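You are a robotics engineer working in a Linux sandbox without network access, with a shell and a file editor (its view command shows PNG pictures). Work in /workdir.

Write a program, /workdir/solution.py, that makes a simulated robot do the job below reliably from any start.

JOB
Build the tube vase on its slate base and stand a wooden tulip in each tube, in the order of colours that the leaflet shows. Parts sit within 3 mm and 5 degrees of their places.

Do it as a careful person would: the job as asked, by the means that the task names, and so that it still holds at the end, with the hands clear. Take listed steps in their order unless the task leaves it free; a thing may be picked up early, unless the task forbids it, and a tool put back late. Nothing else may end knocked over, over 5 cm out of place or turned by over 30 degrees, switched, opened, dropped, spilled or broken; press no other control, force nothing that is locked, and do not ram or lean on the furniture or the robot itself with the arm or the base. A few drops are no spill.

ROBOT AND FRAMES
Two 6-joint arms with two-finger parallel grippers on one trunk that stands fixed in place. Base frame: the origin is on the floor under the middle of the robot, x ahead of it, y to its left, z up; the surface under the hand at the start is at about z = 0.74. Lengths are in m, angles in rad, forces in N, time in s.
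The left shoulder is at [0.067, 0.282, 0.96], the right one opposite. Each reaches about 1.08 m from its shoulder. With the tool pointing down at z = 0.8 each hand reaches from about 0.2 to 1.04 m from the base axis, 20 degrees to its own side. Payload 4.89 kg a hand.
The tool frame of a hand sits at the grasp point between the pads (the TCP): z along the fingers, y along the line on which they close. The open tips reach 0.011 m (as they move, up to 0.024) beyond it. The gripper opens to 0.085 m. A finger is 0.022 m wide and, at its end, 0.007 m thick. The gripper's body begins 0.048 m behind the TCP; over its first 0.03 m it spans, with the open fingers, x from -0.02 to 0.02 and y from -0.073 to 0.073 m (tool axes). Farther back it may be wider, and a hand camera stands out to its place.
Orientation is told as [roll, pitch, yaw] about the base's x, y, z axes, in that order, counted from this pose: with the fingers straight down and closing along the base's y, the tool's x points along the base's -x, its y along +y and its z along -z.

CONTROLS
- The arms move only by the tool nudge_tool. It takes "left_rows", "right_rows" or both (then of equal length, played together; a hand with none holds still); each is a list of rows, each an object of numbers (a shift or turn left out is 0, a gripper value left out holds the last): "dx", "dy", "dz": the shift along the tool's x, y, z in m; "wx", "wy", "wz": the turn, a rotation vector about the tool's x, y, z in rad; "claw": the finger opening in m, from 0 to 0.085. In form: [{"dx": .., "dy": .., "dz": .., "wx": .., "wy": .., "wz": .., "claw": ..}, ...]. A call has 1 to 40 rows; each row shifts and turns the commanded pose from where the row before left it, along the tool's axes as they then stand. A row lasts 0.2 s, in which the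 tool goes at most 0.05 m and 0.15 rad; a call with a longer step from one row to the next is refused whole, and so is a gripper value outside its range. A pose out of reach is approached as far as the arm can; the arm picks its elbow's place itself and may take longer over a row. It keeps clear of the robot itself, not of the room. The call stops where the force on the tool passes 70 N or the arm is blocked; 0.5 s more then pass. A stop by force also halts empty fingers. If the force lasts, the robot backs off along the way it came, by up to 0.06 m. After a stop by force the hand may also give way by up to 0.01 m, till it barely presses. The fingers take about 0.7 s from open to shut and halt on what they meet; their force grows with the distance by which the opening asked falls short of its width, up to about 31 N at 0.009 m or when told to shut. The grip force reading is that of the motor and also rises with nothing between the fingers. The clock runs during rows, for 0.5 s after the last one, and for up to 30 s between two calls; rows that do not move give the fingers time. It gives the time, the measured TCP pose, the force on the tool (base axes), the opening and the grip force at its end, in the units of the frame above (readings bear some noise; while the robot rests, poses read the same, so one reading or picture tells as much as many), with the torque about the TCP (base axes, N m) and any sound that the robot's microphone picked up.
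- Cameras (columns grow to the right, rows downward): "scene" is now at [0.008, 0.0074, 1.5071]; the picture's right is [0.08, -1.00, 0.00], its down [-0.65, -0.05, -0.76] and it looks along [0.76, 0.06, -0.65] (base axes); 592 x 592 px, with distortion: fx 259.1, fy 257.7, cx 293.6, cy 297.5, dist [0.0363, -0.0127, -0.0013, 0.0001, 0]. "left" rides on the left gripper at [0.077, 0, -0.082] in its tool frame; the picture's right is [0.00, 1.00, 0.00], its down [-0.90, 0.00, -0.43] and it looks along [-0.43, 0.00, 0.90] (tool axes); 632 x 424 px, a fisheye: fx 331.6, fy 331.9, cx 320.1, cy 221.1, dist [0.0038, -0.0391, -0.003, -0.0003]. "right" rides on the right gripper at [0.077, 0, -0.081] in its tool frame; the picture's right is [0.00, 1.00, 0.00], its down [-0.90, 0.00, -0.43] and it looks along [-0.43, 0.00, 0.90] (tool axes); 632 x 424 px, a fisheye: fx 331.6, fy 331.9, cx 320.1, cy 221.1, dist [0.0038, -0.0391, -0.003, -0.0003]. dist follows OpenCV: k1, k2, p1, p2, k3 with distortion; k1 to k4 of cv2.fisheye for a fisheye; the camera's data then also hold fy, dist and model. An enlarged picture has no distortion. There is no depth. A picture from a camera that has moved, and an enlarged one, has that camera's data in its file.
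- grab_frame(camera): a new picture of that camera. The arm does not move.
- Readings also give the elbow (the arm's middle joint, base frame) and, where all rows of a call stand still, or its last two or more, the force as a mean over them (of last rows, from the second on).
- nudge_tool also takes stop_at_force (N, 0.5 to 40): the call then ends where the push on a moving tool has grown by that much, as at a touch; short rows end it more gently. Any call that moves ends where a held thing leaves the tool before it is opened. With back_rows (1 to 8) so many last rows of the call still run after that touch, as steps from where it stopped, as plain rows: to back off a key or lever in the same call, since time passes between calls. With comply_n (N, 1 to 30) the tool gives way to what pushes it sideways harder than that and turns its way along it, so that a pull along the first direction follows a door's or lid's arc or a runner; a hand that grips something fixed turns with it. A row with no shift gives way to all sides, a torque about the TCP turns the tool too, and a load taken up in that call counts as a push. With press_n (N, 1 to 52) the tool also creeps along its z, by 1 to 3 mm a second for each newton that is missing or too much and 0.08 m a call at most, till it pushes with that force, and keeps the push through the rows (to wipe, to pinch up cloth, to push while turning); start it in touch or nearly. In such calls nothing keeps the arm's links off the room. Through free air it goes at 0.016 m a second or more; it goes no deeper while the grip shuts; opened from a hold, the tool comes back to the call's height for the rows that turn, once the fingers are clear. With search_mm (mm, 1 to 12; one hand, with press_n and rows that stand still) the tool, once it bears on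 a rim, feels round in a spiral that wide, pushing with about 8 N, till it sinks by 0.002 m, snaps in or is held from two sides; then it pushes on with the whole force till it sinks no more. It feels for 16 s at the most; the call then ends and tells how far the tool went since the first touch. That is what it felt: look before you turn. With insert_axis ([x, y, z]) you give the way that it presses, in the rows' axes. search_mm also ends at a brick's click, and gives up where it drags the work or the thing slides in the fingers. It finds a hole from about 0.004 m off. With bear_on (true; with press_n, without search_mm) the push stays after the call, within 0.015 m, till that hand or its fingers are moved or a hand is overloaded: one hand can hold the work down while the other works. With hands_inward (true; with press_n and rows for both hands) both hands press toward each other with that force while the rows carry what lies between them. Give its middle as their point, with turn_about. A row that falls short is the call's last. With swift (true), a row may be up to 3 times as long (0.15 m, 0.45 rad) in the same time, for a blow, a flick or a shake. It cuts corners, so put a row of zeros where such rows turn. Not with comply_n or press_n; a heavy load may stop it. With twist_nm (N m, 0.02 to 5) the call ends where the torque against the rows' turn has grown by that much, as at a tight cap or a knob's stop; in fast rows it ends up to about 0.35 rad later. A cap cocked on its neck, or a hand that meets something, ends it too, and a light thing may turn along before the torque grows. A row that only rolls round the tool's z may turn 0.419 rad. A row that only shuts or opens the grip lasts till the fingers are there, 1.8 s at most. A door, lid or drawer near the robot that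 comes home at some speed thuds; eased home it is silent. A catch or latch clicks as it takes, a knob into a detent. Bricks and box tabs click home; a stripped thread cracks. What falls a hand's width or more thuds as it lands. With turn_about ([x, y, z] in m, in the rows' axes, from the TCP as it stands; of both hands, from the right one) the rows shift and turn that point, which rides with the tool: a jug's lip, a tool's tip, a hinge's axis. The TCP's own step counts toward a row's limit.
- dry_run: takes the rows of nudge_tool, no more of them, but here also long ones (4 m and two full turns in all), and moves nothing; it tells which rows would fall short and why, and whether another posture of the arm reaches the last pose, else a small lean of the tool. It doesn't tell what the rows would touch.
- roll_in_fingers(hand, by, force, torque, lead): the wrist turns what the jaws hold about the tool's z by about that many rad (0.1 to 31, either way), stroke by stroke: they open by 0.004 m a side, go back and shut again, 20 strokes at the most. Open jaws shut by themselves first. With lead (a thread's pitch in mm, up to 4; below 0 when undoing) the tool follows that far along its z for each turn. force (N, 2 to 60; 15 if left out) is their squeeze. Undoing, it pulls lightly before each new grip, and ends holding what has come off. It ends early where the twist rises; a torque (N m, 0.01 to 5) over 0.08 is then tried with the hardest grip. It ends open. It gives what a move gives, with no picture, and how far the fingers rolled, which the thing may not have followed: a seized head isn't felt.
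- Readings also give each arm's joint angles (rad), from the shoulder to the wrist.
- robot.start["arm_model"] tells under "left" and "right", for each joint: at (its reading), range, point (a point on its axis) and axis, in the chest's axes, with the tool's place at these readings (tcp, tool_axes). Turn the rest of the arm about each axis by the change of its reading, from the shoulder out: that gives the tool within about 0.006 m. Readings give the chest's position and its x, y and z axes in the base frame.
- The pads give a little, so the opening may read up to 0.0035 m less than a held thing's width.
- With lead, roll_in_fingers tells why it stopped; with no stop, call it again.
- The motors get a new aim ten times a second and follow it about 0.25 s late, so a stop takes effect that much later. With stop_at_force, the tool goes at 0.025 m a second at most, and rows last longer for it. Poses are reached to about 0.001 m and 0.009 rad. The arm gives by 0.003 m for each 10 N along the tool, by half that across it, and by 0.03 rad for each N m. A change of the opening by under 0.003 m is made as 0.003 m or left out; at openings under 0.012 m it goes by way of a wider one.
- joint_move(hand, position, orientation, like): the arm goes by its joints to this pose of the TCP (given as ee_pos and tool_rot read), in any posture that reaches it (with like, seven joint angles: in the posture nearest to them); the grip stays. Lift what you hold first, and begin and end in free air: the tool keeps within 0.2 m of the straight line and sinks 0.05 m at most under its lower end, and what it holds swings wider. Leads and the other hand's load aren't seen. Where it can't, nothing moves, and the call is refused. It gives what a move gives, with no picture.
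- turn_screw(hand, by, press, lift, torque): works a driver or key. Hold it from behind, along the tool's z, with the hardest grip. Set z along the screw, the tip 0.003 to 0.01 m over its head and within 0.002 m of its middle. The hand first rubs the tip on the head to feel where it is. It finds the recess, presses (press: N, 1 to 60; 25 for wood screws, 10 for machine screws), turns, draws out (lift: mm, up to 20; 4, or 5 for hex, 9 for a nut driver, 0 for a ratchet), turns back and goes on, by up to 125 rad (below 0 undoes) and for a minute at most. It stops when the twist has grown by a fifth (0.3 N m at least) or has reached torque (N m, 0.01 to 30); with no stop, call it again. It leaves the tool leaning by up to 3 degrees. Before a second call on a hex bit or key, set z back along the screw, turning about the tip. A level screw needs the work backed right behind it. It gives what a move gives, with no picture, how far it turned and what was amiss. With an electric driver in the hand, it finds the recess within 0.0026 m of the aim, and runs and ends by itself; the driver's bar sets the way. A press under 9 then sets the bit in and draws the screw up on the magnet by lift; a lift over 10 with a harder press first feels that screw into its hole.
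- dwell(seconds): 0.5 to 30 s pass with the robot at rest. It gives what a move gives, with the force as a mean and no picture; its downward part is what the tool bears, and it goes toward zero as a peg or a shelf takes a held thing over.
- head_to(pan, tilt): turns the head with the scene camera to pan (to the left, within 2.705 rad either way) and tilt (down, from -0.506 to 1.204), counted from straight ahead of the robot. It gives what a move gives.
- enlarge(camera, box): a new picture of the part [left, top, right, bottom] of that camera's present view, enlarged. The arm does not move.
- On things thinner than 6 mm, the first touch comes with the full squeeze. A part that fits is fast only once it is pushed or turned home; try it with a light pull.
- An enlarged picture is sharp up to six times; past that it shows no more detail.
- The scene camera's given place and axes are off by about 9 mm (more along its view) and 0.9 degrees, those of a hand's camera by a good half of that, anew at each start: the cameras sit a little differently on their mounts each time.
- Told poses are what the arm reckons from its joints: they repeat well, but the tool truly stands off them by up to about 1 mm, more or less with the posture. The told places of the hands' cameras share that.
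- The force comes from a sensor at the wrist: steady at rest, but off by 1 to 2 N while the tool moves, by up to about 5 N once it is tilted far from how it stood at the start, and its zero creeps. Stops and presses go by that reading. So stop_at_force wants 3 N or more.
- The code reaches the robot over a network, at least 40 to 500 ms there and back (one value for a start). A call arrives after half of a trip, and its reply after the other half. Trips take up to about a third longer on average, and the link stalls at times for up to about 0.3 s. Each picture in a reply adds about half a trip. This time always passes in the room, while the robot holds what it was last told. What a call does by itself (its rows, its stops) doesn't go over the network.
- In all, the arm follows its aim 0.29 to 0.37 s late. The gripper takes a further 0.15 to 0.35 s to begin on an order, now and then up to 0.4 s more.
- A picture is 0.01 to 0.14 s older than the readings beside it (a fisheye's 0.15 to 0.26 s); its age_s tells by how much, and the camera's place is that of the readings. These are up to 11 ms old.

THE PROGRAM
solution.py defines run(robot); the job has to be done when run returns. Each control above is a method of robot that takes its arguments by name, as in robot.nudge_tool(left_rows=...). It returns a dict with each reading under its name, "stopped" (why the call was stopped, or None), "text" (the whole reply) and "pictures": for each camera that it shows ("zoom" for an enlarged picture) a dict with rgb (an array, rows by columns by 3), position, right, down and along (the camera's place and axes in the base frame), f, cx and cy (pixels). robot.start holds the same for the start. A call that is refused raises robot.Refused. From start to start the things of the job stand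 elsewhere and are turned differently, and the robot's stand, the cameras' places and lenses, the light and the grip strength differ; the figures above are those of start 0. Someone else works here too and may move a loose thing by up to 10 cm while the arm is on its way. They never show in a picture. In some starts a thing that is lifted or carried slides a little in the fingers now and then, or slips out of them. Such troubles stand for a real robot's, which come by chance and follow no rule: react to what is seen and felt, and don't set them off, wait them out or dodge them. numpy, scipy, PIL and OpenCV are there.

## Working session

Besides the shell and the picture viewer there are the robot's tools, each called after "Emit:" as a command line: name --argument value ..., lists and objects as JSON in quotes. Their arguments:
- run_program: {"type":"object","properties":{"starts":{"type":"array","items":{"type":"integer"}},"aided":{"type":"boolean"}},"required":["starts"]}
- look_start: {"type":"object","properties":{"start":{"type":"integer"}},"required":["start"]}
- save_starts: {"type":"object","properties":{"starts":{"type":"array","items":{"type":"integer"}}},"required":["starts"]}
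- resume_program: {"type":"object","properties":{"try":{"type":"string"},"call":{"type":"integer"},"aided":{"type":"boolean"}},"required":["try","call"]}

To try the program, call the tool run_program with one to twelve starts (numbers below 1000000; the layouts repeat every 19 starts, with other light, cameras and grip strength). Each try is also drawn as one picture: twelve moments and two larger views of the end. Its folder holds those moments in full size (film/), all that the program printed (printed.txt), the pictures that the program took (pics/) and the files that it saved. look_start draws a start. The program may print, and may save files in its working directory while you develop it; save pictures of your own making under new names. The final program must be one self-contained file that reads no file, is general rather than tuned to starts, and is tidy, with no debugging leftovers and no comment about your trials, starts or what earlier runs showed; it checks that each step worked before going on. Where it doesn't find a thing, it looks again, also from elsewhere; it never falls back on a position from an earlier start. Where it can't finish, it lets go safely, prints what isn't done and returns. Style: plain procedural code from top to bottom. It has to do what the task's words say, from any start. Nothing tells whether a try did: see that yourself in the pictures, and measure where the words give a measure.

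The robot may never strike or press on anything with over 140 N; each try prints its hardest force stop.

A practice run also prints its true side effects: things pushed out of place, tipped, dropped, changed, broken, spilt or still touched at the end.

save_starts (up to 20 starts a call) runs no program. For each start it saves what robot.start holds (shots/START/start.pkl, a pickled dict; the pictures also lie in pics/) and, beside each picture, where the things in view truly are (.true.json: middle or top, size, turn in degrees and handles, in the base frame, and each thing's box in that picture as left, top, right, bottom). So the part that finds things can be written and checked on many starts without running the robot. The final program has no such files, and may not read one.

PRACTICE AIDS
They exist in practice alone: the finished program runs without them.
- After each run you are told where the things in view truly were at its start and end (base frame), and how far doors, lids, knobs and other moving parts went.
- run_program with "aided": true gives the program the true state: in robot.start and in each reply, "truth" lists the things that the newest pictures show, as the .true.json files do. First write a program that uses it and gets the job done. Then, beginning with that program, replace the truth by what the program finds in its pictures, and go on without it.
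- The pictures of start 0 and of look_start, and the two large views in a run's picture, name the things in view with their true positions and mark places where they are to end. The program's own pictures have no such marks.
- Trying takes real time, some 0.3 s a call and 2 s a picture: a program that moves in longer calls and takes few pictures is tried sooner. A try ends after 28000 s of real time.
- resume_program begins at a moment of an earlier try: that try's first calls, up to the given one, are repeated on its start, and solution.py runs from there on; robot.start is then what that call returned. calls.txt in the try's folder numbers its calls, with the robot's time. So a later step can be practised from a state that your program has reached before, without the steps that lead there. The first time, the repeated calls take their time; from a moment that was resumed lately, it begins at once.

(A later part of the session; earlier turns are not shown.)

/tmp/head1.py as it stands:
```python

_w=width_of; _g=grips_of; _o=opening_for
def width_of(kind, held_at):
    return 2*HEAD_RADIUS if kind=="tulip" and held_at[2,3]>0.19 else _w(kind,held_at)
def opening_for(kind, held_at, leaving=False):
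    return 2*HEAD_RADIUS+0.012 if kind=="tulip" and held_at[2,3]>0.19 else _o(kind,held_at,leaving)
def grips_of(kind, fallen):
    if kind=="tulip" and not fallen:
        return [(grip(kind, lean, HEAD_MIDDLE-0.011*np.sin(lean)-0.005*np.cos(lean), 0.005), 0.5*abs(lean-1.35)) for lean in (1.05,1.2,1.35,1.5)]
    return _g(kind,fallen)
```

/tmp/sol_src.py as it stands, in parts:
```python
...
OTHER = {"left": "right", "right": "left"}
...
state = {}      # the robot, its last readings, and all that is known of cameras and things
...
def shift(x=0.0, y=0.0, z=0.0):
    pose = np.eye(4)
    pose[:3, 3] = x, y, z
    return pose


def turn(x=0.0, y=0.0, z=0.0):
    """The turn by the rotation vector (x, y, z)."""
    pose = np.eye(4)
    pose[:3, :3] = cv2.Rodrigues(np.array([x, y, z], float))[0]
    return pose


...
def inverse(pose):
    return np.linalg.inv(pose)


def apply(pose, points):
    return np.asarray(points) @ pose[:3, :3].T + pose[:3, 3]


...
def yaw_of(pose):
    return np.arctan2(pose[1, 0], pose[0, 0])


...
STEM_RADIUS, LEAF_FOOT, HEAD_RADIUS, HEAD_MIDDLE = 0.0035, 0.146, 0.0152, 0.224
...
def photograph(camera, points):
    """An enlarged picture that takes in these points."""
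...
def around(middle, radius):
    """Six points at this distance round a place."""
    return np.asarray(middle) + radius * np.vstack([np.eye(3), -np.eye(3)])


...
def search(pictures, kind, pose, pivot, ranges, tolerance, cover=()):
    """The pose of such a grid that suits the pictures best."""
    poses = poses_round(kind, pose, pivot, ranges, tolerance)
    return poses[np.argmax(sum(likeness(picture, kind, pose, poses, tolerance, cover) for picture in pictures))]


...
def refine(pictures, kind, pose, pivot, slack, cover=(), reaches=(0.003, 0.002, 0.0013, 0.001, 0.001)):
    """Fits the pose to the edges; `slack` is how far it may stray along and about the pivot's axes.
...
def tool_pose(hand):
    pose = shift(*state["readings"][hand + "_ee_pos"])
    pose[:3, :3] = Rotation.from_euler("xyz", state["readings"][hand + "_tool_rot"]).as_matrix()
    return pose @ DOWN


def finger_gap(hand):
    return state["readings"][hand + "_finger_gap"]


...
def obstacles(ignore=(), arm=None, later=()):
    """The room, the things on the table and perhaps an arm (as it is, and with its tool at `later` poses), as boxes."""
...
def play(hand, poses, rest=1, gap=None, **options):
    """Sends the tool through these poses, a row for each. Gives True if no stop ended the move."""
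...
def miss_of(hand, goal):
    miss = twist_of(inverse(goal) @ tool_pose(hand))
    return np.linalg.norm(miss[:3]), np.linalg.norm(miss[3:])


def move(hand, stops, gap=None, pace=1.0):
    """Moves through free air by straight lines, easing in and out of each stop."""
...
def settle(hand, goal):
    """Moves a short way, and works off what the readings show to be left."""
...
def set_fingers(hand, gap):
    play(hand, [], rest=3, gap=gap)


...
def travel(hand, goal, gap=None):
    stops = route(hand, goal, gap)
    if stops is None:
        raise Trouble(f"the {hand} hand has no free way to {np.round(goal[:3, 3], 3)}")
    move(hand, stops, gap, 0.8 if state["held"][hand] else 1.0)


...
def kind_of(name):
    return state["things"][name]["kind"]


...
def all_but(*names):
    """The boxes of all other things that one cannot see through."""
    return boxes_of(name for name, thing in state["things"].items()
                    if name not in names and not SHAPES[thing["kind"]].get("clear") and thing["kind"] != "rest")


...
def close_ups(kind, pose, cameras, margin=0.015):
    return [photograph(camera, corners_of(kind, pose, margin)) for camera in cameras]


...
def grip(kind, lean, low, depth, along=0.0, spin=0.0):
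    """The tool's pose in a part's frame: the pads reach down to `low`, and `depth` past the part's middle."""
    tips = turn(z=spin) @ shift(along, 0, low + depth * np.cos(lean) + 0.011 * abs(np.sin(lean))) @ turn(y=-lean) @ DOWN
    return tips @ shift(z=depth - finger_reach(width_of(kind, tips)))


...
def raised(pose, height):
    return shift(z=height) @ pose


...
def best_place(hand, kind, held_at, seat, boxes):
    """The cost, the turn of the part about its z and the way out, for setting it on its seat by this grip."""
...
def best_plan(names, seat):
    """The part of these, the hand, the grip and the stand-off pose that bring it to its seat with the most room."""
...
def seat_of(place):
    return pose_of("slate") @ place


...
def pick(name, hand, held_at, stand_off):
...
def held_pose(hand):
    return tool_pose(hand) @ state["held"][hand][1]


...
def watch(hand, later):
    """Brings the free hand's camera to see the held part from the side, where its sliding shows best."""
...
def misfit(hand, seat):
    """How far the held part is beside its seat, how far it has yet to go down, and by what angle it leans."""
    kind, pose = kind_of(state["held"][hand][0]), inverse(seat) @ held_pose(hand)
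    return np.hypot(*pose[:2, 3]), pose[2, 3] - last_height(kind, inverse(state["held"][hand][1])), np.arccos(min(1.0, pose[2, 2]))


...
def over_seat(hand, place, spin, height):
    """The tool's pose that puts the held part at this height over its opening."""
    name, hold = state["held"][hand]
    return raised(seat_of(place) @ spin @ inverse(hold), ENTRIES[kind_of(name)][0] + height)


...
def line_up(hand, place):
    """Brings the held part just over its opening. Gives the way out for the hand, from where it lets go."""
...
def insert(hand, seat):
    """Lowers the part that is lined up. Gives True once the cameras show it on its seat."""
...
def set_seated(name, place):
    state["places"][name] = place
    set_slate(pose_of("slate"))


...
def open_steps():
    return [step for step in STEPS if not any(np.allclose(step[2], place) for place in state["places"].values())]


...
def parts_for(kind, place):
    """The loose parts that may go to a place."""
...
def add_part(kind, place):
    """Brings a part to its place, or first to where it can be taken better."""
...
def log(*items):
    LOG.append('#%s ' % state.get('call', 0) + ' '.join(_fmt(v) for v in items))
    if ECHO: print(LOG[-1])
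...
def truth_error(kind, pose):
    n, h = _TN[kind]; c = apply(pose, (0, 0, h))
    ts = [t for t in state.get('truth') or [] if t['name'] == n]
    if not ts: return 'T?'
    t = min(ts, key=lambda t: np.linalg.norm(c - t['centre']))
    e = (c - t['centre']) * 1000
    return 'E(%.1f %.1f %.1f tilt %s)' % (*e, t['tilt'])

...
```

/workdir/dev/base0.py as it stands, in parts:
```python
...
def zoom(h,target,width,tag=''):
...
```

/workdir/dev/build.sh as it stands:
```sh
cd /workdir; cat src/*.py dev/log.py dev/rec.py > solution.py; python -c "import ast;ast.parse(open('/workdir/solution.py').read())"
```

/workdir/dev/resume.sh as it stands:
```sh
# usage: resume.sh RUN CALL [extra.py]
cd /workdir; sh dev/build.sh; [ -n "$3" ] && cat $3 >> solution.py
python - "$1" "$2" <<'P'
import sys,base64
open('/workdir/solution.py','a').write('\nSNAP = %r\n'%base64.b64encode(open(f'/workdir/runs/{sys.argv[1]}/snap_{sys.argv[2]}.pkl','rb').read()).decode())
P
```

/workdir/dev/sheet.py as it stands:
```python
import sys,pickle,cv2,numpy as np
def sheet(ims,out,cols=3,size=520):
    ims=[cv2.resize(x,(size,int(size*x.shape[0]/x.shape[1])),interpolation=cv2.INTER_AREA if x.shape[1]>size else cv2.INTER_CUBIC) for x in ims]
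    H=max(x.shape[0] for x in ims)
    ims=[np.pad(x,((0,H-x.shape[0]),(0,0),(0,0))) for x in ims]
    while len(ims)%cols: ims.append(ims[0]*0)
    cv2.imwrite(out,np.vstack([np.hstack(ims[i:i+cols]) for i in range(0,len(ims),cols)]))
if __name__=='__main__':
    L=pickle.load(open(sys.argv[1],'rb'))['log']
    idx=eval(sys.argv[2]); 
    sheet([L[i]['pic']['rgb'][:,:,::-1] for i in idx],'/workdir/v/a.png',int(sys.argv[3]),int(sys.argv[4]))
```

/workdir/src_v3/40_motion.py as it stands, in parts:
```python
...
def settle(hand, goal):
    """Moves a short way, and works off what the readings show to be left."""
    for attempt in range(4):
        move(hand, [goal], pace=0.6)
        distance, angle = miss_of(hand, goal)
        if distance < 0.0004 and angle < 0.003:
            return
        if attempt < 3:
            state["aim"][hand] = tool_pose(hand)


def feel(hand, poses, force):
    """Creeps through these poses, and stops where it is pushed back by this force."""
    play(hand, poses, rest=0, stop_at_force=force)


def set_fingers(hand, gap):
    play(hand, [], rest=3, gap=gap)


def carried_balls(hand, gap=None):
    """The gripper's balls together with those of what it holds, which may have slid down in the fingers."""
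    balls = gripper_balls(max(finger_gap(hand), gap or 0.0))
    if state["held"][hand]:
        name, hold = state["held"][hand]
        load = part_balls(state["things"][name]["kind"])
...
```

```bash
cd /workdir && cp /tmp/head1.py /tmp/x1.py && cat >> /tmp/x1.py <<'EOF'
def build():
    for _ in range(2):
        _, kind, place = open_steps()[0]
        add_part(kind, place)
        state["robot"].dwell(seconds=3)
        photograph("scene", around(seat_of(place)[:3,3]+(0,0,0.12),0.15))
        log('end', [(t['centre'], t['tilt']) for t in state['truth'] if t['name']=='wooden tulip' and t['tilt']<45], seat_of(place)[:3,3])
EOF
sh dev/resume.sh 023_start107 457 /tmp/x1.py
```

```text
(no output)
```

Emit:
resume_program --try "023_start107" --call 457 --aided true

```text
start 107: the program ran to its end; ended at 868 s after 14 calls; force stops 0; side effects: vase rest is still touched; picture: runs/026_start107/film.png
truly, at the start (base frame, m): slate base middle [0.805, 0.008, 0.752], turned -93.0 degrees; oak upright middle [0.733, -0.255, 0.822], turned -90.0 degrees; oak upright middle [0.733, -0.335, 0.822], turned -90.0 degrees; wide rail middle [0.577, -0.002, 0.746], turned -95.0 degrees; narrow rail middle [0.684, -0.012, 0.746], turned -78.0 degrees; glass tube middle [0.622, -0.236, 0.809], turned 9.0 degrees; wooden tulip middle [0.75, 0.314, 0.77], turned -90.0 degrees; glass tube middle [0.923, -0.242, 0.809], turned 168.0 degrees; wooden tulip middle [0.75, 0.214, 0.77], turned -90.0 degrees; glass tube middle [0.586, -0.338, 0.809], turned 139.0 degrees; wooden tulip middle [0.751, 0.414, 0.77], turned -90.0 degrees; glass tube middle [0.568, -0.206, 0.809], turned 137.0 degrees; wooden tulip middle [0.75, 0.264, 0.77], turned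 -90.0 degrees; glass tube middle [0.897, -0.389, 0.809], turned 103.0 degrees; wooden tulip middle [0.75, 0.364, 0.77], turned -90.0 degrees; tube block middle [0.765, -0.315, 0.756], turned -90.0 degrees
truly, at the end (base frame, m): slate base middle [0.805, 0.008, 0.752], turned -93.0 degrees; oak upright middle [0.798, -0.125, 0.814], turned -93.0 degrees; oak upright middle [0.812, 0.142, 0.814], turned -93.0 degrees; wide rail middle [0.805, 0.009, 0.806], turned -93.0 degrees; narrow rail middle [0.805, 0.009, 0.866], turned -93.0 degrees; glass tube middle [0.805, 0.009, 0.827], turned 82.0 degrees; wooden tulip middle [0.75, 0.314, 0.77], turned -90.0 degrees; glass tube middle [0.807, 0.056, 0.827], turned -150.0 degrees; wooden tulip middle [0.75, 0.214, 0.77], turned -90.0 degrees; glass tube middle [0.8, -0.087, 0.827], turned 120.0 degrees; wooden tulip middle [0.751, 0.414, 0.77], turned -90.0 degrees; glass tube middle [0.803, -0.04, 0.827], turned -151.0 degrees; wooden tulip middle [0.75, 0.264, 0.77], turned -90.0 degrees; glass tube middle [0.81, 0.104, 0.827], turned 159.0 degrees; wooden tulip middle [0.75, 0.364, 0.77], turned -90.0 degrees; tulip rest middle [0.748, 0.314, 0.756], turned -90.0 degrees
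Stopped: the fingers met something on their way down to the tulip 2.
Not done: the first tulip from the right, the second tulip from the right, the third tulip from the right, the fourth tulip from the right, the fifth tulip from the right.
```

```bash
cd /workdir; cut -c1-220 runs/026_start107/log.txt; cd dev; python - <<'EOF'
import cv2,glob
from sheet import sheet
ims=[cv2.imread(f) for f in sorted(glob.glob('/workdir/runs/026_start107/pics/*zoom.png'))[-2:]]
ims+=[cv2.imread(f) for f in sorted(glob.glob('/workdir/runs/023_start107/pics/*zoom.png')) if False]
sheet(ims,'../v/a.png',2,632)
EOF
```

```text
#1 colours [0 0 0 0 0]
#1 plan 1.898 (tulip 2 left) ([0.0004 0.0717 0] -0.00517)
#4 spot tulip 2 [0.4674 -0.8571 0.003 0 -0.0014 10.65] E(0.6 0.3 -1.5 tilt 90)
#4    there tulip 0.1241 [0 0.18 0.18 1] [0 52 66 37]
#9 spot tulip 2 [0.382 -0.496 0.0022 0 -0.0009 7.51] E(1.0 0.0 -1.5 tilt 90)
#9    there tulip 0.09308 [0 0.15 0.14 1] [0 40 66 29]
   #14 t=868 stopped in row 8 (left hand): force
#14 down [0.2835 0.659 7.807] True
```

View /workdir/v/a.png

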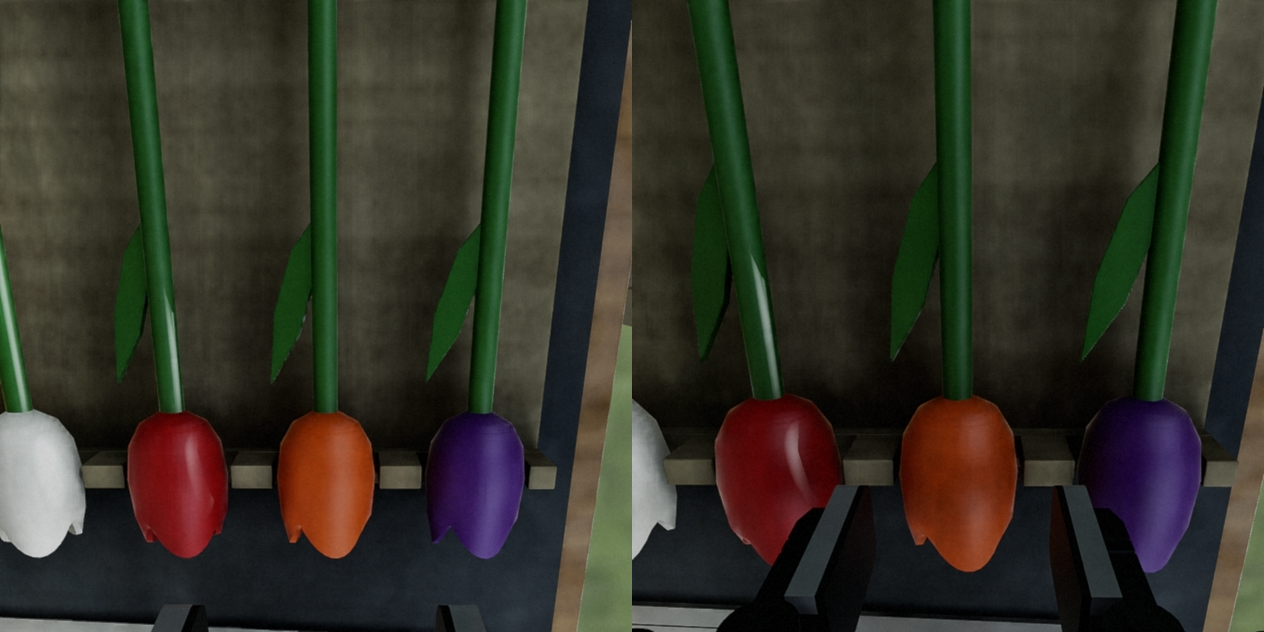

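```bash
cd /workdir && cat > /tmp/x1.py <<'EOF'

_g=grips_of
def grips_of(kind, fallen):
    if kind=="tulip" and not fallen:
        return [(grip(kind, lean, 0.139, 0.009), 0.5*abs(lean-1.3)) for lean in (1.05,1.2,1.35,1.5)]
    return _g(kind,fallen)
def build():
    for _ in range(2):
        _, kind, place = open_steps()[0]
        add_part(kind, place)
        state["robot"].dwell(seconds=3)
        photograph("scene", around(seat_of(place)[:3,3]+(0,0,0.12),0.15))
        log('end', str([(t['centre'], t['tilt']) for t in state['truth'] if t['name']=='wooden tulip' and t['tilt']<45]), seat_of(place)[:3,3])
EOF
sh dev/resume.sh 023_start107 457 /tmp/x1.py
```

```text
(no output)
```

Emit:
resume_program --try "023_start107" --call 457 --aided true

```text
start 107: the program ran to its end; ended at 873 s after 16 calls; force stops 0; side effects: none; picture: runs/027_start107/film.png
truly, at the start (base frame, m): slate base middle [0.805, 0.008, 0.752], turned -93.0 degrees; oak upright middle [0.733, -0.255, 0.822], turned -90.0 degrees; oak upright middle [0.733, -0.335, 0.822], turned -90.0 degrees; wide rail middle [0.577, -0.002, 0.746], turned -95.0 degrees; narrow rail middle [0.684, -0.012, 0.746], turned -78.0 degrees; glass tube middle [0.622, -0.236, 0.809], turned 9.0 degrees; wooden tulip middle [0.75, 0.314, 0.77], turned -90.0 degrees; glass tube middle [0.923, -0.242, 0.809], turned 168.0 degrees; wooden tulip middle [0.75, 0.214, 0.77], turned -90.0 degrees; glass tube middle [0.586, -0.338, 0.809], turned 139.0 degrees; wooden tulip middle [0.751, 0.414, 0.77], turned -90.0 degrees; glass tube middle [0.568, -0.206, 0.809], turned 137.0 degrees; wooden tulip middle [0.75, 0.264, 0.77], turned -90.0 degrees; glass tube middle [0.897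, -0.389, 0.809], turned 103.0 degrees; wooden tulip middle [0.75, 0.364, 0.77], turned -90.0 degrees; tube block middle [0.765, -0.315, 0.756], turned -90.0 degrees
truly, at the end (base frame, m): slate base middle [0.805, 0.008, 0.752], turned -93.0 degrees; oak upright middle [0.798, -0.125, 0.814], turned -93.0 degrees; oak upright middle [0.812, 0.142, 0.814], turned -93.0 degrees; wide rail middle [0.805, 0.009, 0.806], turned -93.0 degrees; narrow rail middle [0.805, 0.009, 0.866], turned -93.0 degrees; glass tube middle [0.805, 0.009, 0.827], turned 82.0 degrees; wooden tulip middle [0.75, 0.315, 0.77], turned -90.0 degrees; glass tube middle [0.807, 0.056, 0.827], turned -150.0 degrees; wooden tulip middle [0.75, 0.215, 0.77], turned -90.0 degrees; glass tube middle [0.8, -0.087, 0.827], turned 120.0 degrees; wooden tulip middle [0.75, 0.415, 0.77], turned -90.0 degrees; glass tube middle [0.803, -0.04, 0.827], turned -151.0 degrees; wooden tulip middle [0.75, 0.265, 0.77], turned -90.0 degrees; glass tube middle [0.81, 0.104, 0.827], turned 159.0 degrees; wooden tulip middle [0.751, 0.366, 0.77], turned -89.0 degrees; tulip rest middle [0.748, 0.316, 0.756], turned -90.0 degrees
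Stopped: the fingers are 16 mm apart, and the tulip 2 is 7 mm across.
Not done: the first tulip from the right, the second tulip from the right, the third tulip from the right, the fourth tulip from the right, the fifth tulip from the right.
```

```bash
cd /workdir; cut -c1-220 runs/027_start107/log.txt | grep -v "there "
```

```text
#1 colours [0 0 0 0 0]
#1 plan 0.6471 (tulip 2 left) ([0.0011 0.2217 0] -0.00517)
#4 spot tulip 2 [0.7842 -0.2247 0.003 0 -0.0017 7.557] E(0.9 0.9 -1.5 tilt 90)
#9 spot tulip 2 [-1.739 -0.3916 0.0031 0 -0.0007 -7.17] E(-0.8 0.3 -1.5 tilt 90)
#14 down [-0.2861 -0.478 -0.3797] False
#15 gap 0.016 28.7 [0.8 -1.9 0.7]
```

```bash
cd /workdir && cat > /tmp/x1.py <<'EOF'

_g=grips_of; _w=width_of
def width_of(kind, held_at):
    return 0.016 if kind=="tulip" else _w(kind,held_at)
def check_grip(hand,name,width): log('gapnow',finger_gap(hand))
def grips_of(kind, fallen):
    if kind=="tulip" and not fallen:
        return [(grip(kind, lean, 0.139, 0.009), 0.5*abs(lean-1.3)) for lean in (1.05,1.2,1.35,1.5)]
    return _g(kind,fallen)
def tl(tag):
    log(tag, str([(t['centre'], t['tilt']) for t in state['truth'] if t['name']=='wooden tulip' and t['tilt']<45]))
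def build():
    for _ in range(2):
        _, kind, place = open_steps()[0]
        name,hand,held_at,off=best_plan(parts_for(kind,place),seat_of(place))
        pick(name,hand,shift(y=0.0045)@held_at,off)
        back=line_up(hand,place)
        seat=seat_of(place); log('seat',seat[:3,3])
        log('insert',insert(hand,seat), misfit(hand,seat), state['readings'][hand+'_wrist_force']); tl('held')
        box=around(seat[:3,3]+(0,0,0.12),0.15)
        for gap in (0.019,0.024,0.034):
            set_fingers(hand,gap); photograph("right",box); tl('open %.3f'%gap)
        state["held"][hand]=None; set_seated(name,place)
        state["robot"].dwell(seconds=3); photograph("right",box); tl('waited')
        tool=state['aim'][hand]; move(hand,[tool@back],pace=0.5)
        photograph("scene",box); tl('end')
EOF
sh dev/resume.sh 023_start107 457 /tmp/x1.py
```

```text
(no output)
```

Emit:
resume_program --try "023_start107" --call 457 --aided true

```text
start 107: the program ran to its end; ended at 967 s after 69 calls; force stops 0; side effects: vase tulip white is still touched; picture: runs/028_start107/film.png
truly, at the start (base frame, m): slate base middle [0.805, 0.008, 0.752], turned -93.0 degrees; oak upright middle [0.733, -0.255, 0.822], turned -90.0 degrees; oak upright middle [0.733, -0.335, 0.822], turned -90.0 degrees; wide rail middle [0.577, -0.002, 0.746], turned -95.0 degrees; narrow rail middle [0.684, -0.012, 0.746], turned -78.0 degrees; glass tube middle [0.622, -0.236, 0.809], turned 9.0 degrees; wooden tulip middle [0.75, 0.314, 0.77], turned -90.0 degrees; glass tube middle [0.923, -0.242, 0.809], turned 168.0 degrees; wooden tulip middle [0.75, 0.214, 0.77], turned -90.0 degrees; glass tube middle [0.586, -0.338, 0.809], turned 139.0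 degrees; wooden tulip middle [0.751, 0.414, 0.77], turned -90.0 degrees; glass tube middle [0.568, -0.206, 0.809], turned 137.0 degrees; wooden tulip middle [0.75, 0.264, 0.77], turned -90.0 degrees; glass tube middle [0.897, -0.389, 0.809], turned 103.0 degrees; wooden tulip middle [0.75, 0.364, 0.77], turned -90.0 degrees; tube block middle [0.765, -0.315, 0.756], turned -90.0 degrees
truly, at the end (base frame, m): slate base middle [0.805, 0.008, 0.752], turned -93.0 degrees; oak upright middle [0.798, -0.125, 0.814], turned -93.0 degrees; oak upright middle [0.812, 0.142, 0.814], turned -93.0 degrees; wide rail middle [0.805, 0.009, 0.806], turned -93.0 degrees; narrow rail middle [0.805, 0.009, 0.866], turned -93.0 degrees; glass tube middle [0.805, 0.009, 0.827], turned 82.0 degrees; wooden tulip middle [0.75, 0.313, 0.77], turned -90.0 degrees; glass tube middle [0.807, 0.056, 0.827], turned -150.0 degrees; wooden tulip middle [0.75, 0.213, 0.77], turned -90.0 degrees; glass tube middle [0.8, -0.088, 0.827], turned 119.0 degrees; wooden tulip middle [0.751, 0.413, 0.77], turned -90.0 degrees; glass tube middle [0.803, -0.04, 0.827], turned -151.0 degrees; wooden tulip middle [0.751, 0.258, 0.814], turned -84.0 degrees; glass tube middle [0.81, 0.104, 0.827], turned 159.0 degrees; wooden tulip middle [0.805, -0.087, 0.886], turned 7.0 degrees; tulip rest middle [0.748, 0.314, 0.756], turned -90.0 degrees
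Stopped: the tulip 3 does not lie in the fingers as it should.
Not done: the second tulip from the right, the third tulip from the right, the fourth tulip from the right, the fifth tulip from the right.
```

```bash
cd /workdir; cut -c1-220 runs/028_start107/log.txt | grep -v "there "
```

```text
#1 plan 0.6319 (tulip 2 left) ([0.0011 0.2217 0] -0.00517)
#4 spot tulip 2 [-0.102 -0.3203 0.0018 0 -0.0002 1.576] E(0.0 0.7 -1.5 tilt 90)
#9 spot tulip 2 [-0.348 -0.073 0.0068 -0 -0.0024 -1.54] E(-0.3 0.5 -1.5 tilt 90)
#14 down [0.1346 1.008 -0.1785] False
#15 gap 0.016 28.9 [0.4 0.1 1.1]
#15 gapnow 0.016
#16 gapnow 0.0077
#19 hold tulip 2 [6.405 -0.3387 -9.637 -0.0127 84.13 0.7804] [0.3582 0.5688] E(-5.3 4.6 -0.6 tilt 91) E(1.1 4.2 -7.9 tilt 91)
#19 place 0.5308 ([-0.0773 -1.434 0] -0.0548)
#20 gapnow 0.0077
#23 hold tulip 2 [-0.3669 0.5303 -7.711 1.622 -75.07 0.0904] [0.3254 0.4241] E(8.6 3.5 2.0 tilt 4) E(9.7 4.0 -4.9 tilt 4)
#24 watch 1.579 [0.8237 -0.2678 1.026] ([0.9975 -0.0707 0] 8.89e-18)
#25 gapnow 0.0077
#27   side [-0.4561 -0.8509 0.173] 0.3591
#27 hold tulip 2 [-7.96 0.2676 8.76 0.1043 11.72 0.0012] [0.0839 0.2949] E(9.2 4.3 -4.8 tilt 0) E(0.9 5.1 3.9 tilt 0)
#29 vase [-0.3844 -0.4252 0.006 -0.0096 0.034 0.6928] E(0.1 0.7 -0.3 tilt 0)
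#29 gapnow 0.0077
#31   side [-0.1535 -0.4591 0.2716] 0.3515
#31 hold tulip 2 [0.1808 0.1283 -1.064 -0.0149 -6.035 -0.0014] [0.3346 0.291] E(1.0 5.0 3.5 tilt 0) E(1.3 5.1 2.4 tilt 0)
#35 seat [0.7999 -0.0872 0.7607]
#36 lowered [-0.0782 -0.3713] [0.9593 -0.0683 4.668] [-1.3 1.5 -0.4] False
#36 gapnow 0.0077
#38   side [-0.0761 0.0838 -0.0715] 0.6448
#38 hold tulip 2 [-0.7976 0.412 -3.75 0.7957 9.569 -0.0011] [0.4906 0.4249] E(1.8 4.4 2.6 tilt 0) E(0.8 4.9 -1.2 tilt 0)
#38 misfit 2.872 0.01924 0.01394
#38 insert True [0.0029 0 0.0139] [-1.3 1.5 -0.4]
#38 held [([0.798, -0.092, 0.888], 0)]
#40 open 0.019 [([0.802, -0.088, 0.886], 3)]
#42 open 0.024 [([0.805, -0.087, 0.886], 4)]
#44 open 0.034 [([0.805, -0.087, 0.886], 4)]
#46 waited [([0.805, -0.087, 0.886], 4)]
#48 end [([0.805, -0.087, 0.886], 4)]
#48 plan 0.6463 (tulip 3 left) ([0.0002 0.2213 0] -0.001049)
#51 spot tulip 3 [0.2774 -0.6828 0.0014 -0 -0.0003 -10.77] E(0.3 -0.0 -1.9 tilt 90)
#56 spot tulip 3 [-1.362 0.4467 0.0027 -0 -0.0008 -1.897] E(-1.1 0.4 -1.9 tilt 90)
#61 down [0.4213 0.0526 0.2203] False
#62 gap 0.0163 29 [0.7 1.7 0.7]
#62 gapnow 0.0163
#63 gapnow 0.016
#66 hold tulip 3 [8.718 0.3137 -20.9 0.1711 106.5 2.108] [0.0101 0.0621] E(-2.1 6.1 -1.2 tilt 90) E(6.7 6.3 -19.1 tilt 90)
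#69 far hold [-2.254 -2.781 -3.539 29.77 -546 8.06] [-1 0.08 0.11 0.08 0.06 0.04 0.03 0.05 0.02] E(-0.8 4.1 -13.1 tilt 90)
```

```bash
cd /workdir && python - <<'EOF'
s=open('/tmp/x1.py').read()
s=s.replace("range(2)","range(1)").replace("def check_grip(hand,name,width): log('gapnow',finger_gap(hand))","""def check_grip(hand,name,width):
    log('gapnow',finger_gap(hand))
_mh=measure_hold
def measure_hold(hand,seat=None):
    name,hold=state['held'][hand]
    if finger_gap(hand)<0.01 and abs(hold[1,3])>0.003:
        hold=hold.copy(); hold[1,3]=0; state['held'][hand]=(name,hold)
    _mh(hand,seat)
    log('pose',held_pose(hand)[:3,3]*1000,np.degrees(held_pose(hand)[:2,2]))
""")
s=s.replace("""        log('insert',insert""","""        move(hand,[over_seat(hand,place,turn(z=yaw_of(inverse(seat)@held_pose(hand))),0.009)],pace=0.4); measure_hold(hand,seat)
        settle(hand,over_seat(hand,place,turn(z=yaw_of(inverse(seat)@held_pose(hand))),0.006))
        log('insert',insert""").replace("(0.019,0.024,0.034)","(0.014,0.024,0.034)")
open('/tmp/x1.py','w').write(s)
EOF
sh dev/resume.sh 023_start107 457 /tmp/x1.py
```

```text
(no output)
```

Emit:
resume_program --try "023_start107" --call 457 --aided true

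```text
start 107: the program ran to its end; ended at 877 s after 22 calls; force stops 0; side effects: vase tulip orange is still touched; picture: runs/029_start107/film.png
truly, at the start (base frame, m): slate base middle [0.805, 0.008, 0.752], turned -93.0 degrees; oak upright middle [0.733, -0.255, 0.822], turned -90.0 degrees; oak upright middle [0.733, -0.335, 0.822], turned -90.0 degrees; wide rail middle [0.577, -0.002, 0.746], turned -95.0 degrees; narrow rail middle [0.684, -0.012, 0.746], turned -78.0 degrees; glass tube middle [0.622, -0.236, 0.809], turned 9.0 degrees; wooden tulip middle [0.75, 0.314, 0.77], turned -90.0 degrees; glass tube middle [0.923, -0.242, 0.809], turned 168.0 degrees; wooden tulip middle [0.75, 0.214, 0.77], turned -90.0 degrees; glass tube middle [0.586, -0.338, 0.809], turned 139.0 degrees; wooden tulip middle [0.751, 0.414, 0.77], turned -90.0 degrees; glass tube middle [0.568, -0.206, 0.809], turned 137.0 degrees; wooden tulip middle [0.75, 0.264, 0.77], turned -90.0 degrees; glass tube middle [0.897, -0.389, 0.809], turned 103.0 degrees; wooden tulip middle [0.75, 0.364, 0.77], turned -90.0 degrees; tube block middle [0.765, -0.315, 0.756], turned -90.0 degrees
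truly, at the end (base frame, m): slate base middle [0.805, 0.008, 0.752], turned -93.0 degrees; oak upright middle [0.798, -0.125, 0.814], turned -93.0 degrees; oak upright middle [0.812, 0.142, 0.814], turned -93.0 degrees; wide rail middle [0.805, 0.009, 0.806], turned -93.0 degrees; narrow rail middle [0.805, 0.009, 0.866], turned -93.0 degrees; glass tube middle [0.805, 0.009, 0.827], turned 82.0 degrees; wooden tulip middle [0.75, 0.313, 0.77], turned -90.0 degrees; glass tube middle [0.807, 0.056, 0.827], turned -150.0 degrees; wooden tulip middle [0.75, 0.213, 0.77], turned -90.0 degrees; glass tube middle [0.8, -0.087, 0.827], turned 120.0 degrees; wooden tulip middle [0.75, 0.413, 0.77], turned -90.0 degrees; glass tube middle [0.803, -0.04, 0.827], turned -151.0 degrees; wooden tulip middle [0.75, 0.263, 0.77], turned -90.0 degrees; glass tube middle [0.81, 0.104, 0.827], turned 159.0 degrees; wooden tulip middle [0.751, 0.359, 0.814], turned -84.0 degrees; tulip rest middle [0.748, 0.314, 0.756], turned -90.0 degrees
Stopped: the tulip 2 does not lie in the fingers as it should.
Not done: the first tulip from the right, the second tulip from the right, the third tulip from the right, the fourth tulip from the right, the fifth tulip from the right.
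```

```bash
cd /workdir; cut -c1-220 runs/029_start107/log.txt | grep -v "there \|side"
```

```text
#1 plan 0.6319 (tulip 2 left) ([0.0011 0.2217 0] -0.00517)
#4 spot tulip 2 [0.117 -0.3986 0.0044 0 -0.0015 -4.147] E(0.3 0.4 -1.5 tilt 90)
#9 spot tulip 2 [-1.188 -0.1098 0.0056 -0 -0.0019 5.788] E(-0.9 0.5 -1.5 tilt 90)
#14 down [0.0493 -0.0736 -0.0798] False
#15 gap 0.016 28.7 [0.6 2.1 1.1]
#15 gapnow 0.016
#16 gapnow 0.0156
#19 hold tulip 2 [8.966 0.2372 2.967 -0.0088 -54.27 0.2876] [0.1151 0.2652] E(-1.8 5.4 -0.7 tilt 90) E(7.2 5.5 0.8 tilt 90)
#22 far hold [0.8464 -0.1823 9.449 -59.57 -142.1 -4.51] [-1 0.06 0.05 0.11 0.11 0.09 0.1 0.03 0.07] E(7.8 3.5 -5.4 tilt 90)
```

```bash
cd /workdir && cat > /tmp/x2.py <<'EOF'

_w=width_of
def width_of(kind, held_at):
    return 2*HEAD_RADIUS if kind=="tulip" and held_at[2,3]>0.19 else _w(kind,held_at)
def tl(tag):
    log(tag, str([(t['centre'], t['tilt']) for t in state['truth'] if t['name']=='wooden tulip' and t['tilt']<45]))
def look(hand,name,seat,guess,wide):
    pictures=close_ups("tulip",guess,[hand],0.02)+close_ups("tulip",guess,[OTHER[hand]],0.02)
    pivot=shift(*apply(guess,(0,0,HEAD_MIDDLE))); cover=all_but(name)
    pose=search(pictures,"tulip",guess,pivot,(wide,wide,0.002,0.08*wide/0.012+0.02,0.08*wide/0.012+0.02,0),0.0012,cover)
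    pose,share,_=refine(pictures,"tulip",pose,pivot,np.array([0.002,0.002,0.002,0.02,0.02,0]),cover)
    off=inverse(seat)@pose
    log('look',share,off[:3,3]*1000,np.degrees(off[:2,2]),truth_error("tulip",pose)); tl('  truth')
    return pose
def build():
    name=[n for n in state['places'] if kind_of(n)=='tulip'][-1]; place=state['places'][name]; seat=seat_of(place); hand='left'
    log('seat',seat[:3,3])
    held_at=grip("tulip",1.35,HEAD_MIDDLE-0.013,0.011)
    boxes=obstacles([name])
    cost,spin,off=best_place(hand,"tulip",held_at,seat,boxes); held_at=spin@held_at
    tool=seat@held_at
    travel(hand,tool@shift(z=-0.05),0.06)
    state['held'][hand]=(name,inverse(tool@shift(z=-0.05))@seat); watch(hand,[tool]); state['held'][hand]=None
    pose=look(hand,name,seat,seat,0.012)
    tool=shift(*(apply(pose,(0,0,HEAD_MIDDLE))-apply(seat,(0,0,HEAD_MIDDLE))))@tool
    move(hand,[tool@shift(z=-0.04),tool],pace=0.3)
    set_fingers(hand,0.0); log('gap',finger_gap(hand),state['readings'][hand+'_wrist_force'])
    for attempt in range(3):
        pose=look(hand,name,seat,pose,0.003)
        for height in (0.005,0.004):
            hold=inverse(tool_pose(hand))@pose
            goal=raised(seat,height)@turn(z=yaw_of(inverse(seat)@pose))@inverse(hold)
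            settle(hand,goal); pose=look(hand,name,seat,tool_pose(hand)@hold,0.002)
        hold=inverse(tool_pose(hand))@pose
        goal=seat@turn(z=yaw_of(inverse(seat)@pose))@inverse(hold)
        settle(hand,raised(goal,0.003))
        for h in (0.002,0.001,0.0)[:3-attempt%2]:
            play(hand,[raised(goal,h)],rest=2); log('force',h,state['readings'][hand+'_wrist_force'],(tool_pose(hand)-goal)[:3,3]*1000)
        pose=look(hand,name,seat,tool_pose(hand)@hold,0.002)
        g=finger_gap(hand)
        for gap in (g+0.004,g+0.012,0.06):
            set_fingers(hand,gap); pose=look(hand,name,seat,pose,0.006)
        state['robot'].dwell(seconds=2); pose=look(hand,name,seat,pose,0.006)
        if attempt<2:
            tool=shift(*(apply(pose,(0,0,HEAD_MIDDLE))-apply(seat,(0,0,HEAD_MIDDLE))))@seat@held_at
            move(hand,[tool],pace=0.3); set_fingers(hand,0.0); log('gap',finger_gap(hand))
EOF
sh dev/resume.sh 023_start107 499 /tmp/x2.py
```

```text
(no output)
```

Emit:
resume_program --try "023_start107" --call 499 --aided true

```text
start 107: the program ran to its end; ended at 1081 s after 115 calls; force stops 0; side effects: none; picture: runs/030_start107/film.png
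truly, at the start (base frame, m): slate base middle [0.805, 0.008, 0.752], turned -93.0 degrees; oak upright middle [0.733, -0.255, 0.822], turned -90.0 degrees; oak upright middle [0.733, -0.335, 0.822], turned -90.0 degrees; wide rail middle [0.577, -0.002, 0.746], turned -95.0 degrees; narrow rail middle [0.684, -0.012, 0.746], turned -78.0 degrees; glass tube middle [0.622, -0.236, 0.809], turned 9.0 degrees; wooden tulip middle [0.75, 0.314, 0.77], turned -90.0 degrees; glass tube middle [0.923, -0.242, 0.809], turned 168.0 degrees; wooden tulip middle [0.75, 0.214, 0.77], turned -90.0 degrees; glass tube middle [0.586, -0.338, 0.809], turned 139.0 degrees; wooden tulip middle [0.751, 0.414, 0.77], turned -90.0 degrees; glass tube middle [0.568, -0.206, 0.809], turned 137.0 degrees; wooden tulip middle [0.75, 0.264, 0.77], turned -90.0 degrees; glass tube middle [0.897, -0.389, 0.809], turned 103.0 degrees; wooden tulip middle [0.75, 0.364, 0.77], turned -90.0 degrees; tube block middle [0.765, -0.315, 0.756], turned -90.0 degrees
truly, at the end (base frame, m): slate base middle [0.805, 0.008, 0.752], turned -93.0 degrees; oak upright middle [0.798, -0.125, 0.814], turned -93.0 degrees; oak upright middle [0.812, 0.142, 0.814], turned -93.0 degrees; wide rail middle [0.805, 0.009, 0.806], turned -93.0 degrees; narrow rail middle [0.805, 0.009, 0.866], turned -93.0 degrees; glass tube middle [0.805, 0.009, 0.827], turned 82.0 degrees; wooden tulip middle [0.75, 0.314, 0.77], turned -90.0 degrees; glass tube middle [0.807, 0.056, 0.827], turned -150.0 degrees; wooden tulip middle [0.75, 0.214, 0.77], turned -90.0 degrees; glass tube middle [0.8, -0.087, 0.827], turned 120.0 degrees; wooden tulip middle [0.751, 0.414, 0.77], turned -90.0 degrees; glass tube middle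 [0.803, -0.04, 0.827], turned -151.0 degrees; wooden tulip middle [0.75, 0.264, 0.77], turned -90.0 degrees; glass tube middle [0.81, 0.104, 0.827], turned 159.0 degrees; wooden tulip middle [0.804, -0.09, 0.886], turned -89.0 degrees; tube block middle [0.765, -0.315, 0.756], turned -90.0 degrees
```

```bash
cd /workdir; cut -c1-200 runs/030_start107/log.txt | grep -v "there \|side"
```

```text
#1 seat [0.8001 -0.0871 0.7606]
#2 watch 0.8317 [0.7611 -0.2605 0.8736] ([0.7833 -0.6216 0] 1.107e-17)
#5 look 0.5959 [1.607 -4.519 3.391] [0.7583 3.55] E(1.5 -0.1 2.3 tilt 4)
#5   truth [([0.802, -0.084, 0.886], 4)]
#7 gap 0.0325 [-1 0.9 -0.5]
#9 look 0.6658 [0.7975 -6.305 3.624] [0.9869 4.105] E(1.2 -0.7 2.4 tilt 4)
#9   truth [([0.802, -0.084, 0.886], 4)]
#15 look 0.6529 [-3.247 0.5258 5.157] [0.7097 -0.2073] E(0.4 0.0 2.3 tilt 1)
#15   truth [([0.798, -0.087, 0.888], 1)]
#21 look 0.6696 [3.069 -1.377 5.089] [-0.6891 0.3912] E(0.7 -0.7 2.2 tilt 1)
#21   truth [([0.801, -0.087, 0.888], 1)]
#26 force 0.002 [-1 0.3 5.9] [-0.6367 0.1457 3.307]
#27 force 0.001 [-1.2 0.4 7.8] [-0.2367 0.0457 3.207]
#28 force 0 [-1 0.6 9.4] [-0.7367 -0.0543 3.207]
#30 look 0.6588 [-2.131 2.614 3.238] [0.3547 -0.8603] E(0.8 -0.3 2.4 tilt 1)
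#30   truth [([0.798, -0.086, 0.886], 1)]
#33 look 0.4424 [0.039 0.2275 0.7028] [1.819 -1.798] E(0.9 -0.0 -0.3 tilt 4)
#33   truth [([0.803, -0.091, 0.886], 4)]
#36 look 0.6084 [-0.8967 2.373 3.796] [2.481 -2.982] E(1.4 -0.5 2.7 tilt 4)
#36   truth [([0.803, -0.091, 0.886], 4)]
#39 look 0.5729 [-1.434 1.375 3.921] [2.687 -2.601] E(1.3 -0.6 2.8 tilt 4)
#39   truth [([0.803, -0.091, 0.886], 4)]
#42 look 0.551 [-0.3473 1.335 2.639] [2.199 -2.447] E(1.3 -0.3 1.6 tilt 4)
#42   truth [([0.803, -0.091, 0.886], 4)]
#44 gap 0.0325
#46 look 0.5962 [-2.059 0.7025 3.991] [2.893 -2.44] E(1.1 -0.9 2.9 tilt 4)
#46   truth [([0.803, -0.091, 0.886], 4)]
#52 look 0.6149 [-2.676 -0.3497 4.269] [0.5019 -0.1215] E(0.5 -0.7 2.4 tilt 1)
#52   truth [([0.798, -0.087, 0.887], 1)]
#58 look 0.6446 [3.336 -0.4851 3.344] [-0.7253 0.0376] E(0.9 -0.6 1.5 tilt 1)
#58   truth [([0.801, -0.087, 0.887], 1)]
#63 force 0.002 [-0.9 1.3 4] [-0.0083 0.9352 3.37]
#64 force 0.001 [-1.1 1 5.8] [0.4917 0.8352 3.37]
#66 look 0.633 [-0.8283 1.382 3.067] [0.2862 -0.2946] E(1.0 -0.4 2.2 tilt 1)
#66   truth [([0.799, -0.086, 0.886], 1)]
#69 look 0.7039 [-2.892 -1.878 3.821] [-0.3505 1.12] E(0.5 -1.4 2.9 tilt 1)
#69   truth [([0.796, -0.085, 0.886], 1)]
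#72 look 0.5791 [-1.745 0.5417 3.612] [-1.166 0.3254] E(-0.1 -0.7 1.7 tilt 1)
#72   truth [([0.796, -0.085, 0.887], 1)]
#75 look 0.5919 [-1.241 1.306 3.641] [-1.357 0.1113] E(0.0 -0.4 1.7 tilt 1)
#75   truth [([0.796, -0.085, 0.887], 1)]
#78 look 0.6234 [-0.8046 1.676 3.571] [-1.494 -0.0594] E(0.2 -0.4 1.7 tilt 1)
#78   truth [([0.796, -0.085, 0.887], 1)]
#80 gap 0.0325
#82 look 0.6461 [-2.563 -1.528 3.735] [-0.8183 1.012] E(-0.2 -1.2 2.8 tilt 1)
#82   truth [([0.796, -0.085, 0.886], 1)]
#88 look 0.6466 [-0.5282 2.588 4.726] [0.0314 -0.8545] E(0.7 -0.4 1.9 tilt 2)
#88   truth [([0.799, -0.086, 0.888], 2)]
#94 look 0.6556 [1.865 -2.571 4.594] [-0.6405 0.8809] E(1.6 -1.8 2.7 tilt 1)
#94   truth [([0.799, -0.086, 0.887], 1)]
#99 force 0.002 [-0.9 0.4 5.8] [0.0891 0.0378 3.759]
#100 force 0.001 [-1.1 0.5 7.3] [-0.2109 0.1378 3.759]
#101 force 0 [-1.2 0.6 9] [-0.0109 0.3378 3.659]
#103 look 0.6457 [-2.118 2.35 3.38] [0.6593 -0.6226] E(0.5 -1.1 2.5 tilt 1)
#103   truth [([0.799, -0.085, 0.886], 1)]
#106 look 0.4907 [0.059 0.2116 0.9121] [1.893 -1.519] E(0.1 -0.4 -0.1 tilt 4)
#106   truth [([0.804, -0.09, 0.886], 4)]
#109 look 0.4876 [-1.101 1.885 3.775] [2.635 -2.532] E(0.6 -1.0 2.7 tilt 4)
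#109   truth [([0.804, -0.09, 0.886], 4)]
#112 look 0.5263 [-0.5672 2.904 3.835] [2.422 -2.943] E(0.6 -0.9 2.7 tilt 4)
#112   truth [([0.804, -0.09, 0.886], 4)]
#115 look 0.5722 [0.6566 3.521 2.813] [1.913 -3.065] E(0.8 -0.5 1.7 tilt 4)
#115   truth [([0.804, -0.09, 0.886], 4)]
```

```bash
cd /workdir && python - <<'EOF'
s=open('/tmp/x2.py').read()
i=s.index("    for attempt in range(3):")
s=s[:i]+'''    for attempt in range(4):
        pose=look(hand,name,seat,pose,0.003)
        for k in range(6):
            hold=inverse(tool_pose(hand))@pose
            goal=raised(seat,0.0055)@turn(z=yaw_of(inverse(seat)@pose))@inverse(hold)
            if k==0: move(hand,[raised(state['aim'][hand],0.003)],pace=0.3)
            settle(hand,goal); log('  miss',miss_of(hand,goal)); pose=look(hand,name,seat,tool_pose(hand)@hold,0.002)
            off=inverse(seat)@pose
            if k and np.hypot(*off[:2,2])<0.004 and np.hypot(*off[:2,3])<0.0015: break
        hold=inverse(tool_pose(hand))@pose
        f0=state['robot'].dwell(seconds=0.6)[hand+'_wrist_force'][2]
        for h in range(14):
            play(hand,[raised(state['aim'][hand],-0.0005)],rest=3); f=state['readings'][hand+'_wrist_force'][2]-f0
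            log('force',f,(inverse(seat)@tool_pose(hand)@hold)[:3,3]*1000,np.degrees((inverse(seat)@tool_pose(hand)@hold)[:2,2]))
            if f>0.7: break
        pose=look(hand,name,seat,tool_pose(hand)@hold,0.002)
        g=finger_gap(hand)
        for gap in (g+0.004,0.06):
            set_fingers(hand,gap); pose=look(hand,name,seat,pose,0.006)
        if attempt<3:
            tool=shift(*(apply(pose,(0,0,HEAD_MIDDLE))-apply(seat,(0,0,HEAD_MIDDLE))))@seat@held_at
            move(hand,[tool],pace=0.3); set_fingers(hand,0.0); log('gap',finger_gap(hand))
'''
s=s.replace("truth_error(\"tulip\",pose)); tl('  truth')","truth_error(\"tulip\",pose),str([t['centre'] for t in state['truth'] if t['name']=='wooden tulip' and t['tilt']<45]))")
open('/tmp/x2.py','w').write(s)
EOF
sh dev/resume.sh 023_start107 499 /tmp/x2.py
```

```text
(no output)
```

Emit:
resume_program --try "023_start107" --call 499 --aided true

```text
start 107: the program ran to its end; ended at 1188 s after 204 calls; force stops 0; side effects: none; picture: runs/031_start107/film.png
truly, at the start (base frame, m): slate base middle [0.805, 0.008, 0.752], turned -93.0 degrees; oak upright middle [0.733, -0.255, 0.822], turned -90.0 degrees; oak upright middle [0.733, -0.335, 0.822], turned -90.0 degrees; wide rail middle [0.577, -0.002, 0.746], turned -95.0 degrees; narrow rail middle [0.684, -0.012, 0.746], turned -78.0 degrees; glass tube middle [0.622, -0.236, 0.809], turned 9.0 degrees; wooden tulip middle [0.75, 0.314, 0.77], turned -90.0 degrees; glass tube middle [0.923, -0.242, 0.809], turned 168.0 degrees; wooden tulip middle [0.75, 0.214, 0.77], turned -90.0 degrees; glass tube middle [0.586, -0.338, 0.809], turned 139.0 degrees; wooden tulip middle [0.751, 0.414, 0.77], turned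 -90.0 degrees; glass tube middle [0.568, -0.206, 0.809], turned 137.0 degrees; wooden tulip middle [0.75, 0.264, 0.77], turned -90.0 degrees; glass tube middle [0.897, -0.389, 0.809], turned 103.0 degrees; wooden tulip middle [0.75, 0.364, 0.77], turned -90.0 degrees; tube block middle [0.765, -0.315, 0.756], turned -90.0 degrees
truly, at the end (base frame, m): slate base middle [0.805, 0.008, 0.752], turned -93.0 degrees; oak upright middle [0.798, -0.125, 0.814], turned -93.0 degrees; oak upright middle [0.812, 0.142, 0.814], turned -93.0 degrees; wide rail middle [0.805, 0.009, 0.806], turned -93.0 degrees; narrow rail middle [0.805, 0.009, 0.866], turned -93.0 degrees; glass tube middle [0.805, 0.009, 0.827], turned 82.0 degrees; wooden tulip middle [0.75, 0.314, 0.77], turned -90.0 degrees; glass tube middle [0.807, 0.056, 0.827], turned -150.0 degrees; wooden tulip middle [0.75, 0.214, 0.77], turned -90.0 degrees; glass tube middle [0.8, -0.087, 0.827], turned 119.0 degrees; wooden tulip middle [0.751, 0.414, 0.77], turned -90.0 degrees; glass tube middle [0.803, -0.04, 0.827], turned -151.0 degrees; wooden tulip middle [0.75, 0.264, 0.77], turned -90.0 degrees; glass tube middle [0.81, 0.104, 0.827], turned 159.0 degrees; wooden tulip middle [0.797, -0.091, 0.886], turned -92.0 degrees; tube block middle [0.765, -0.315, 0.756], turned -90.0 degrees
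```

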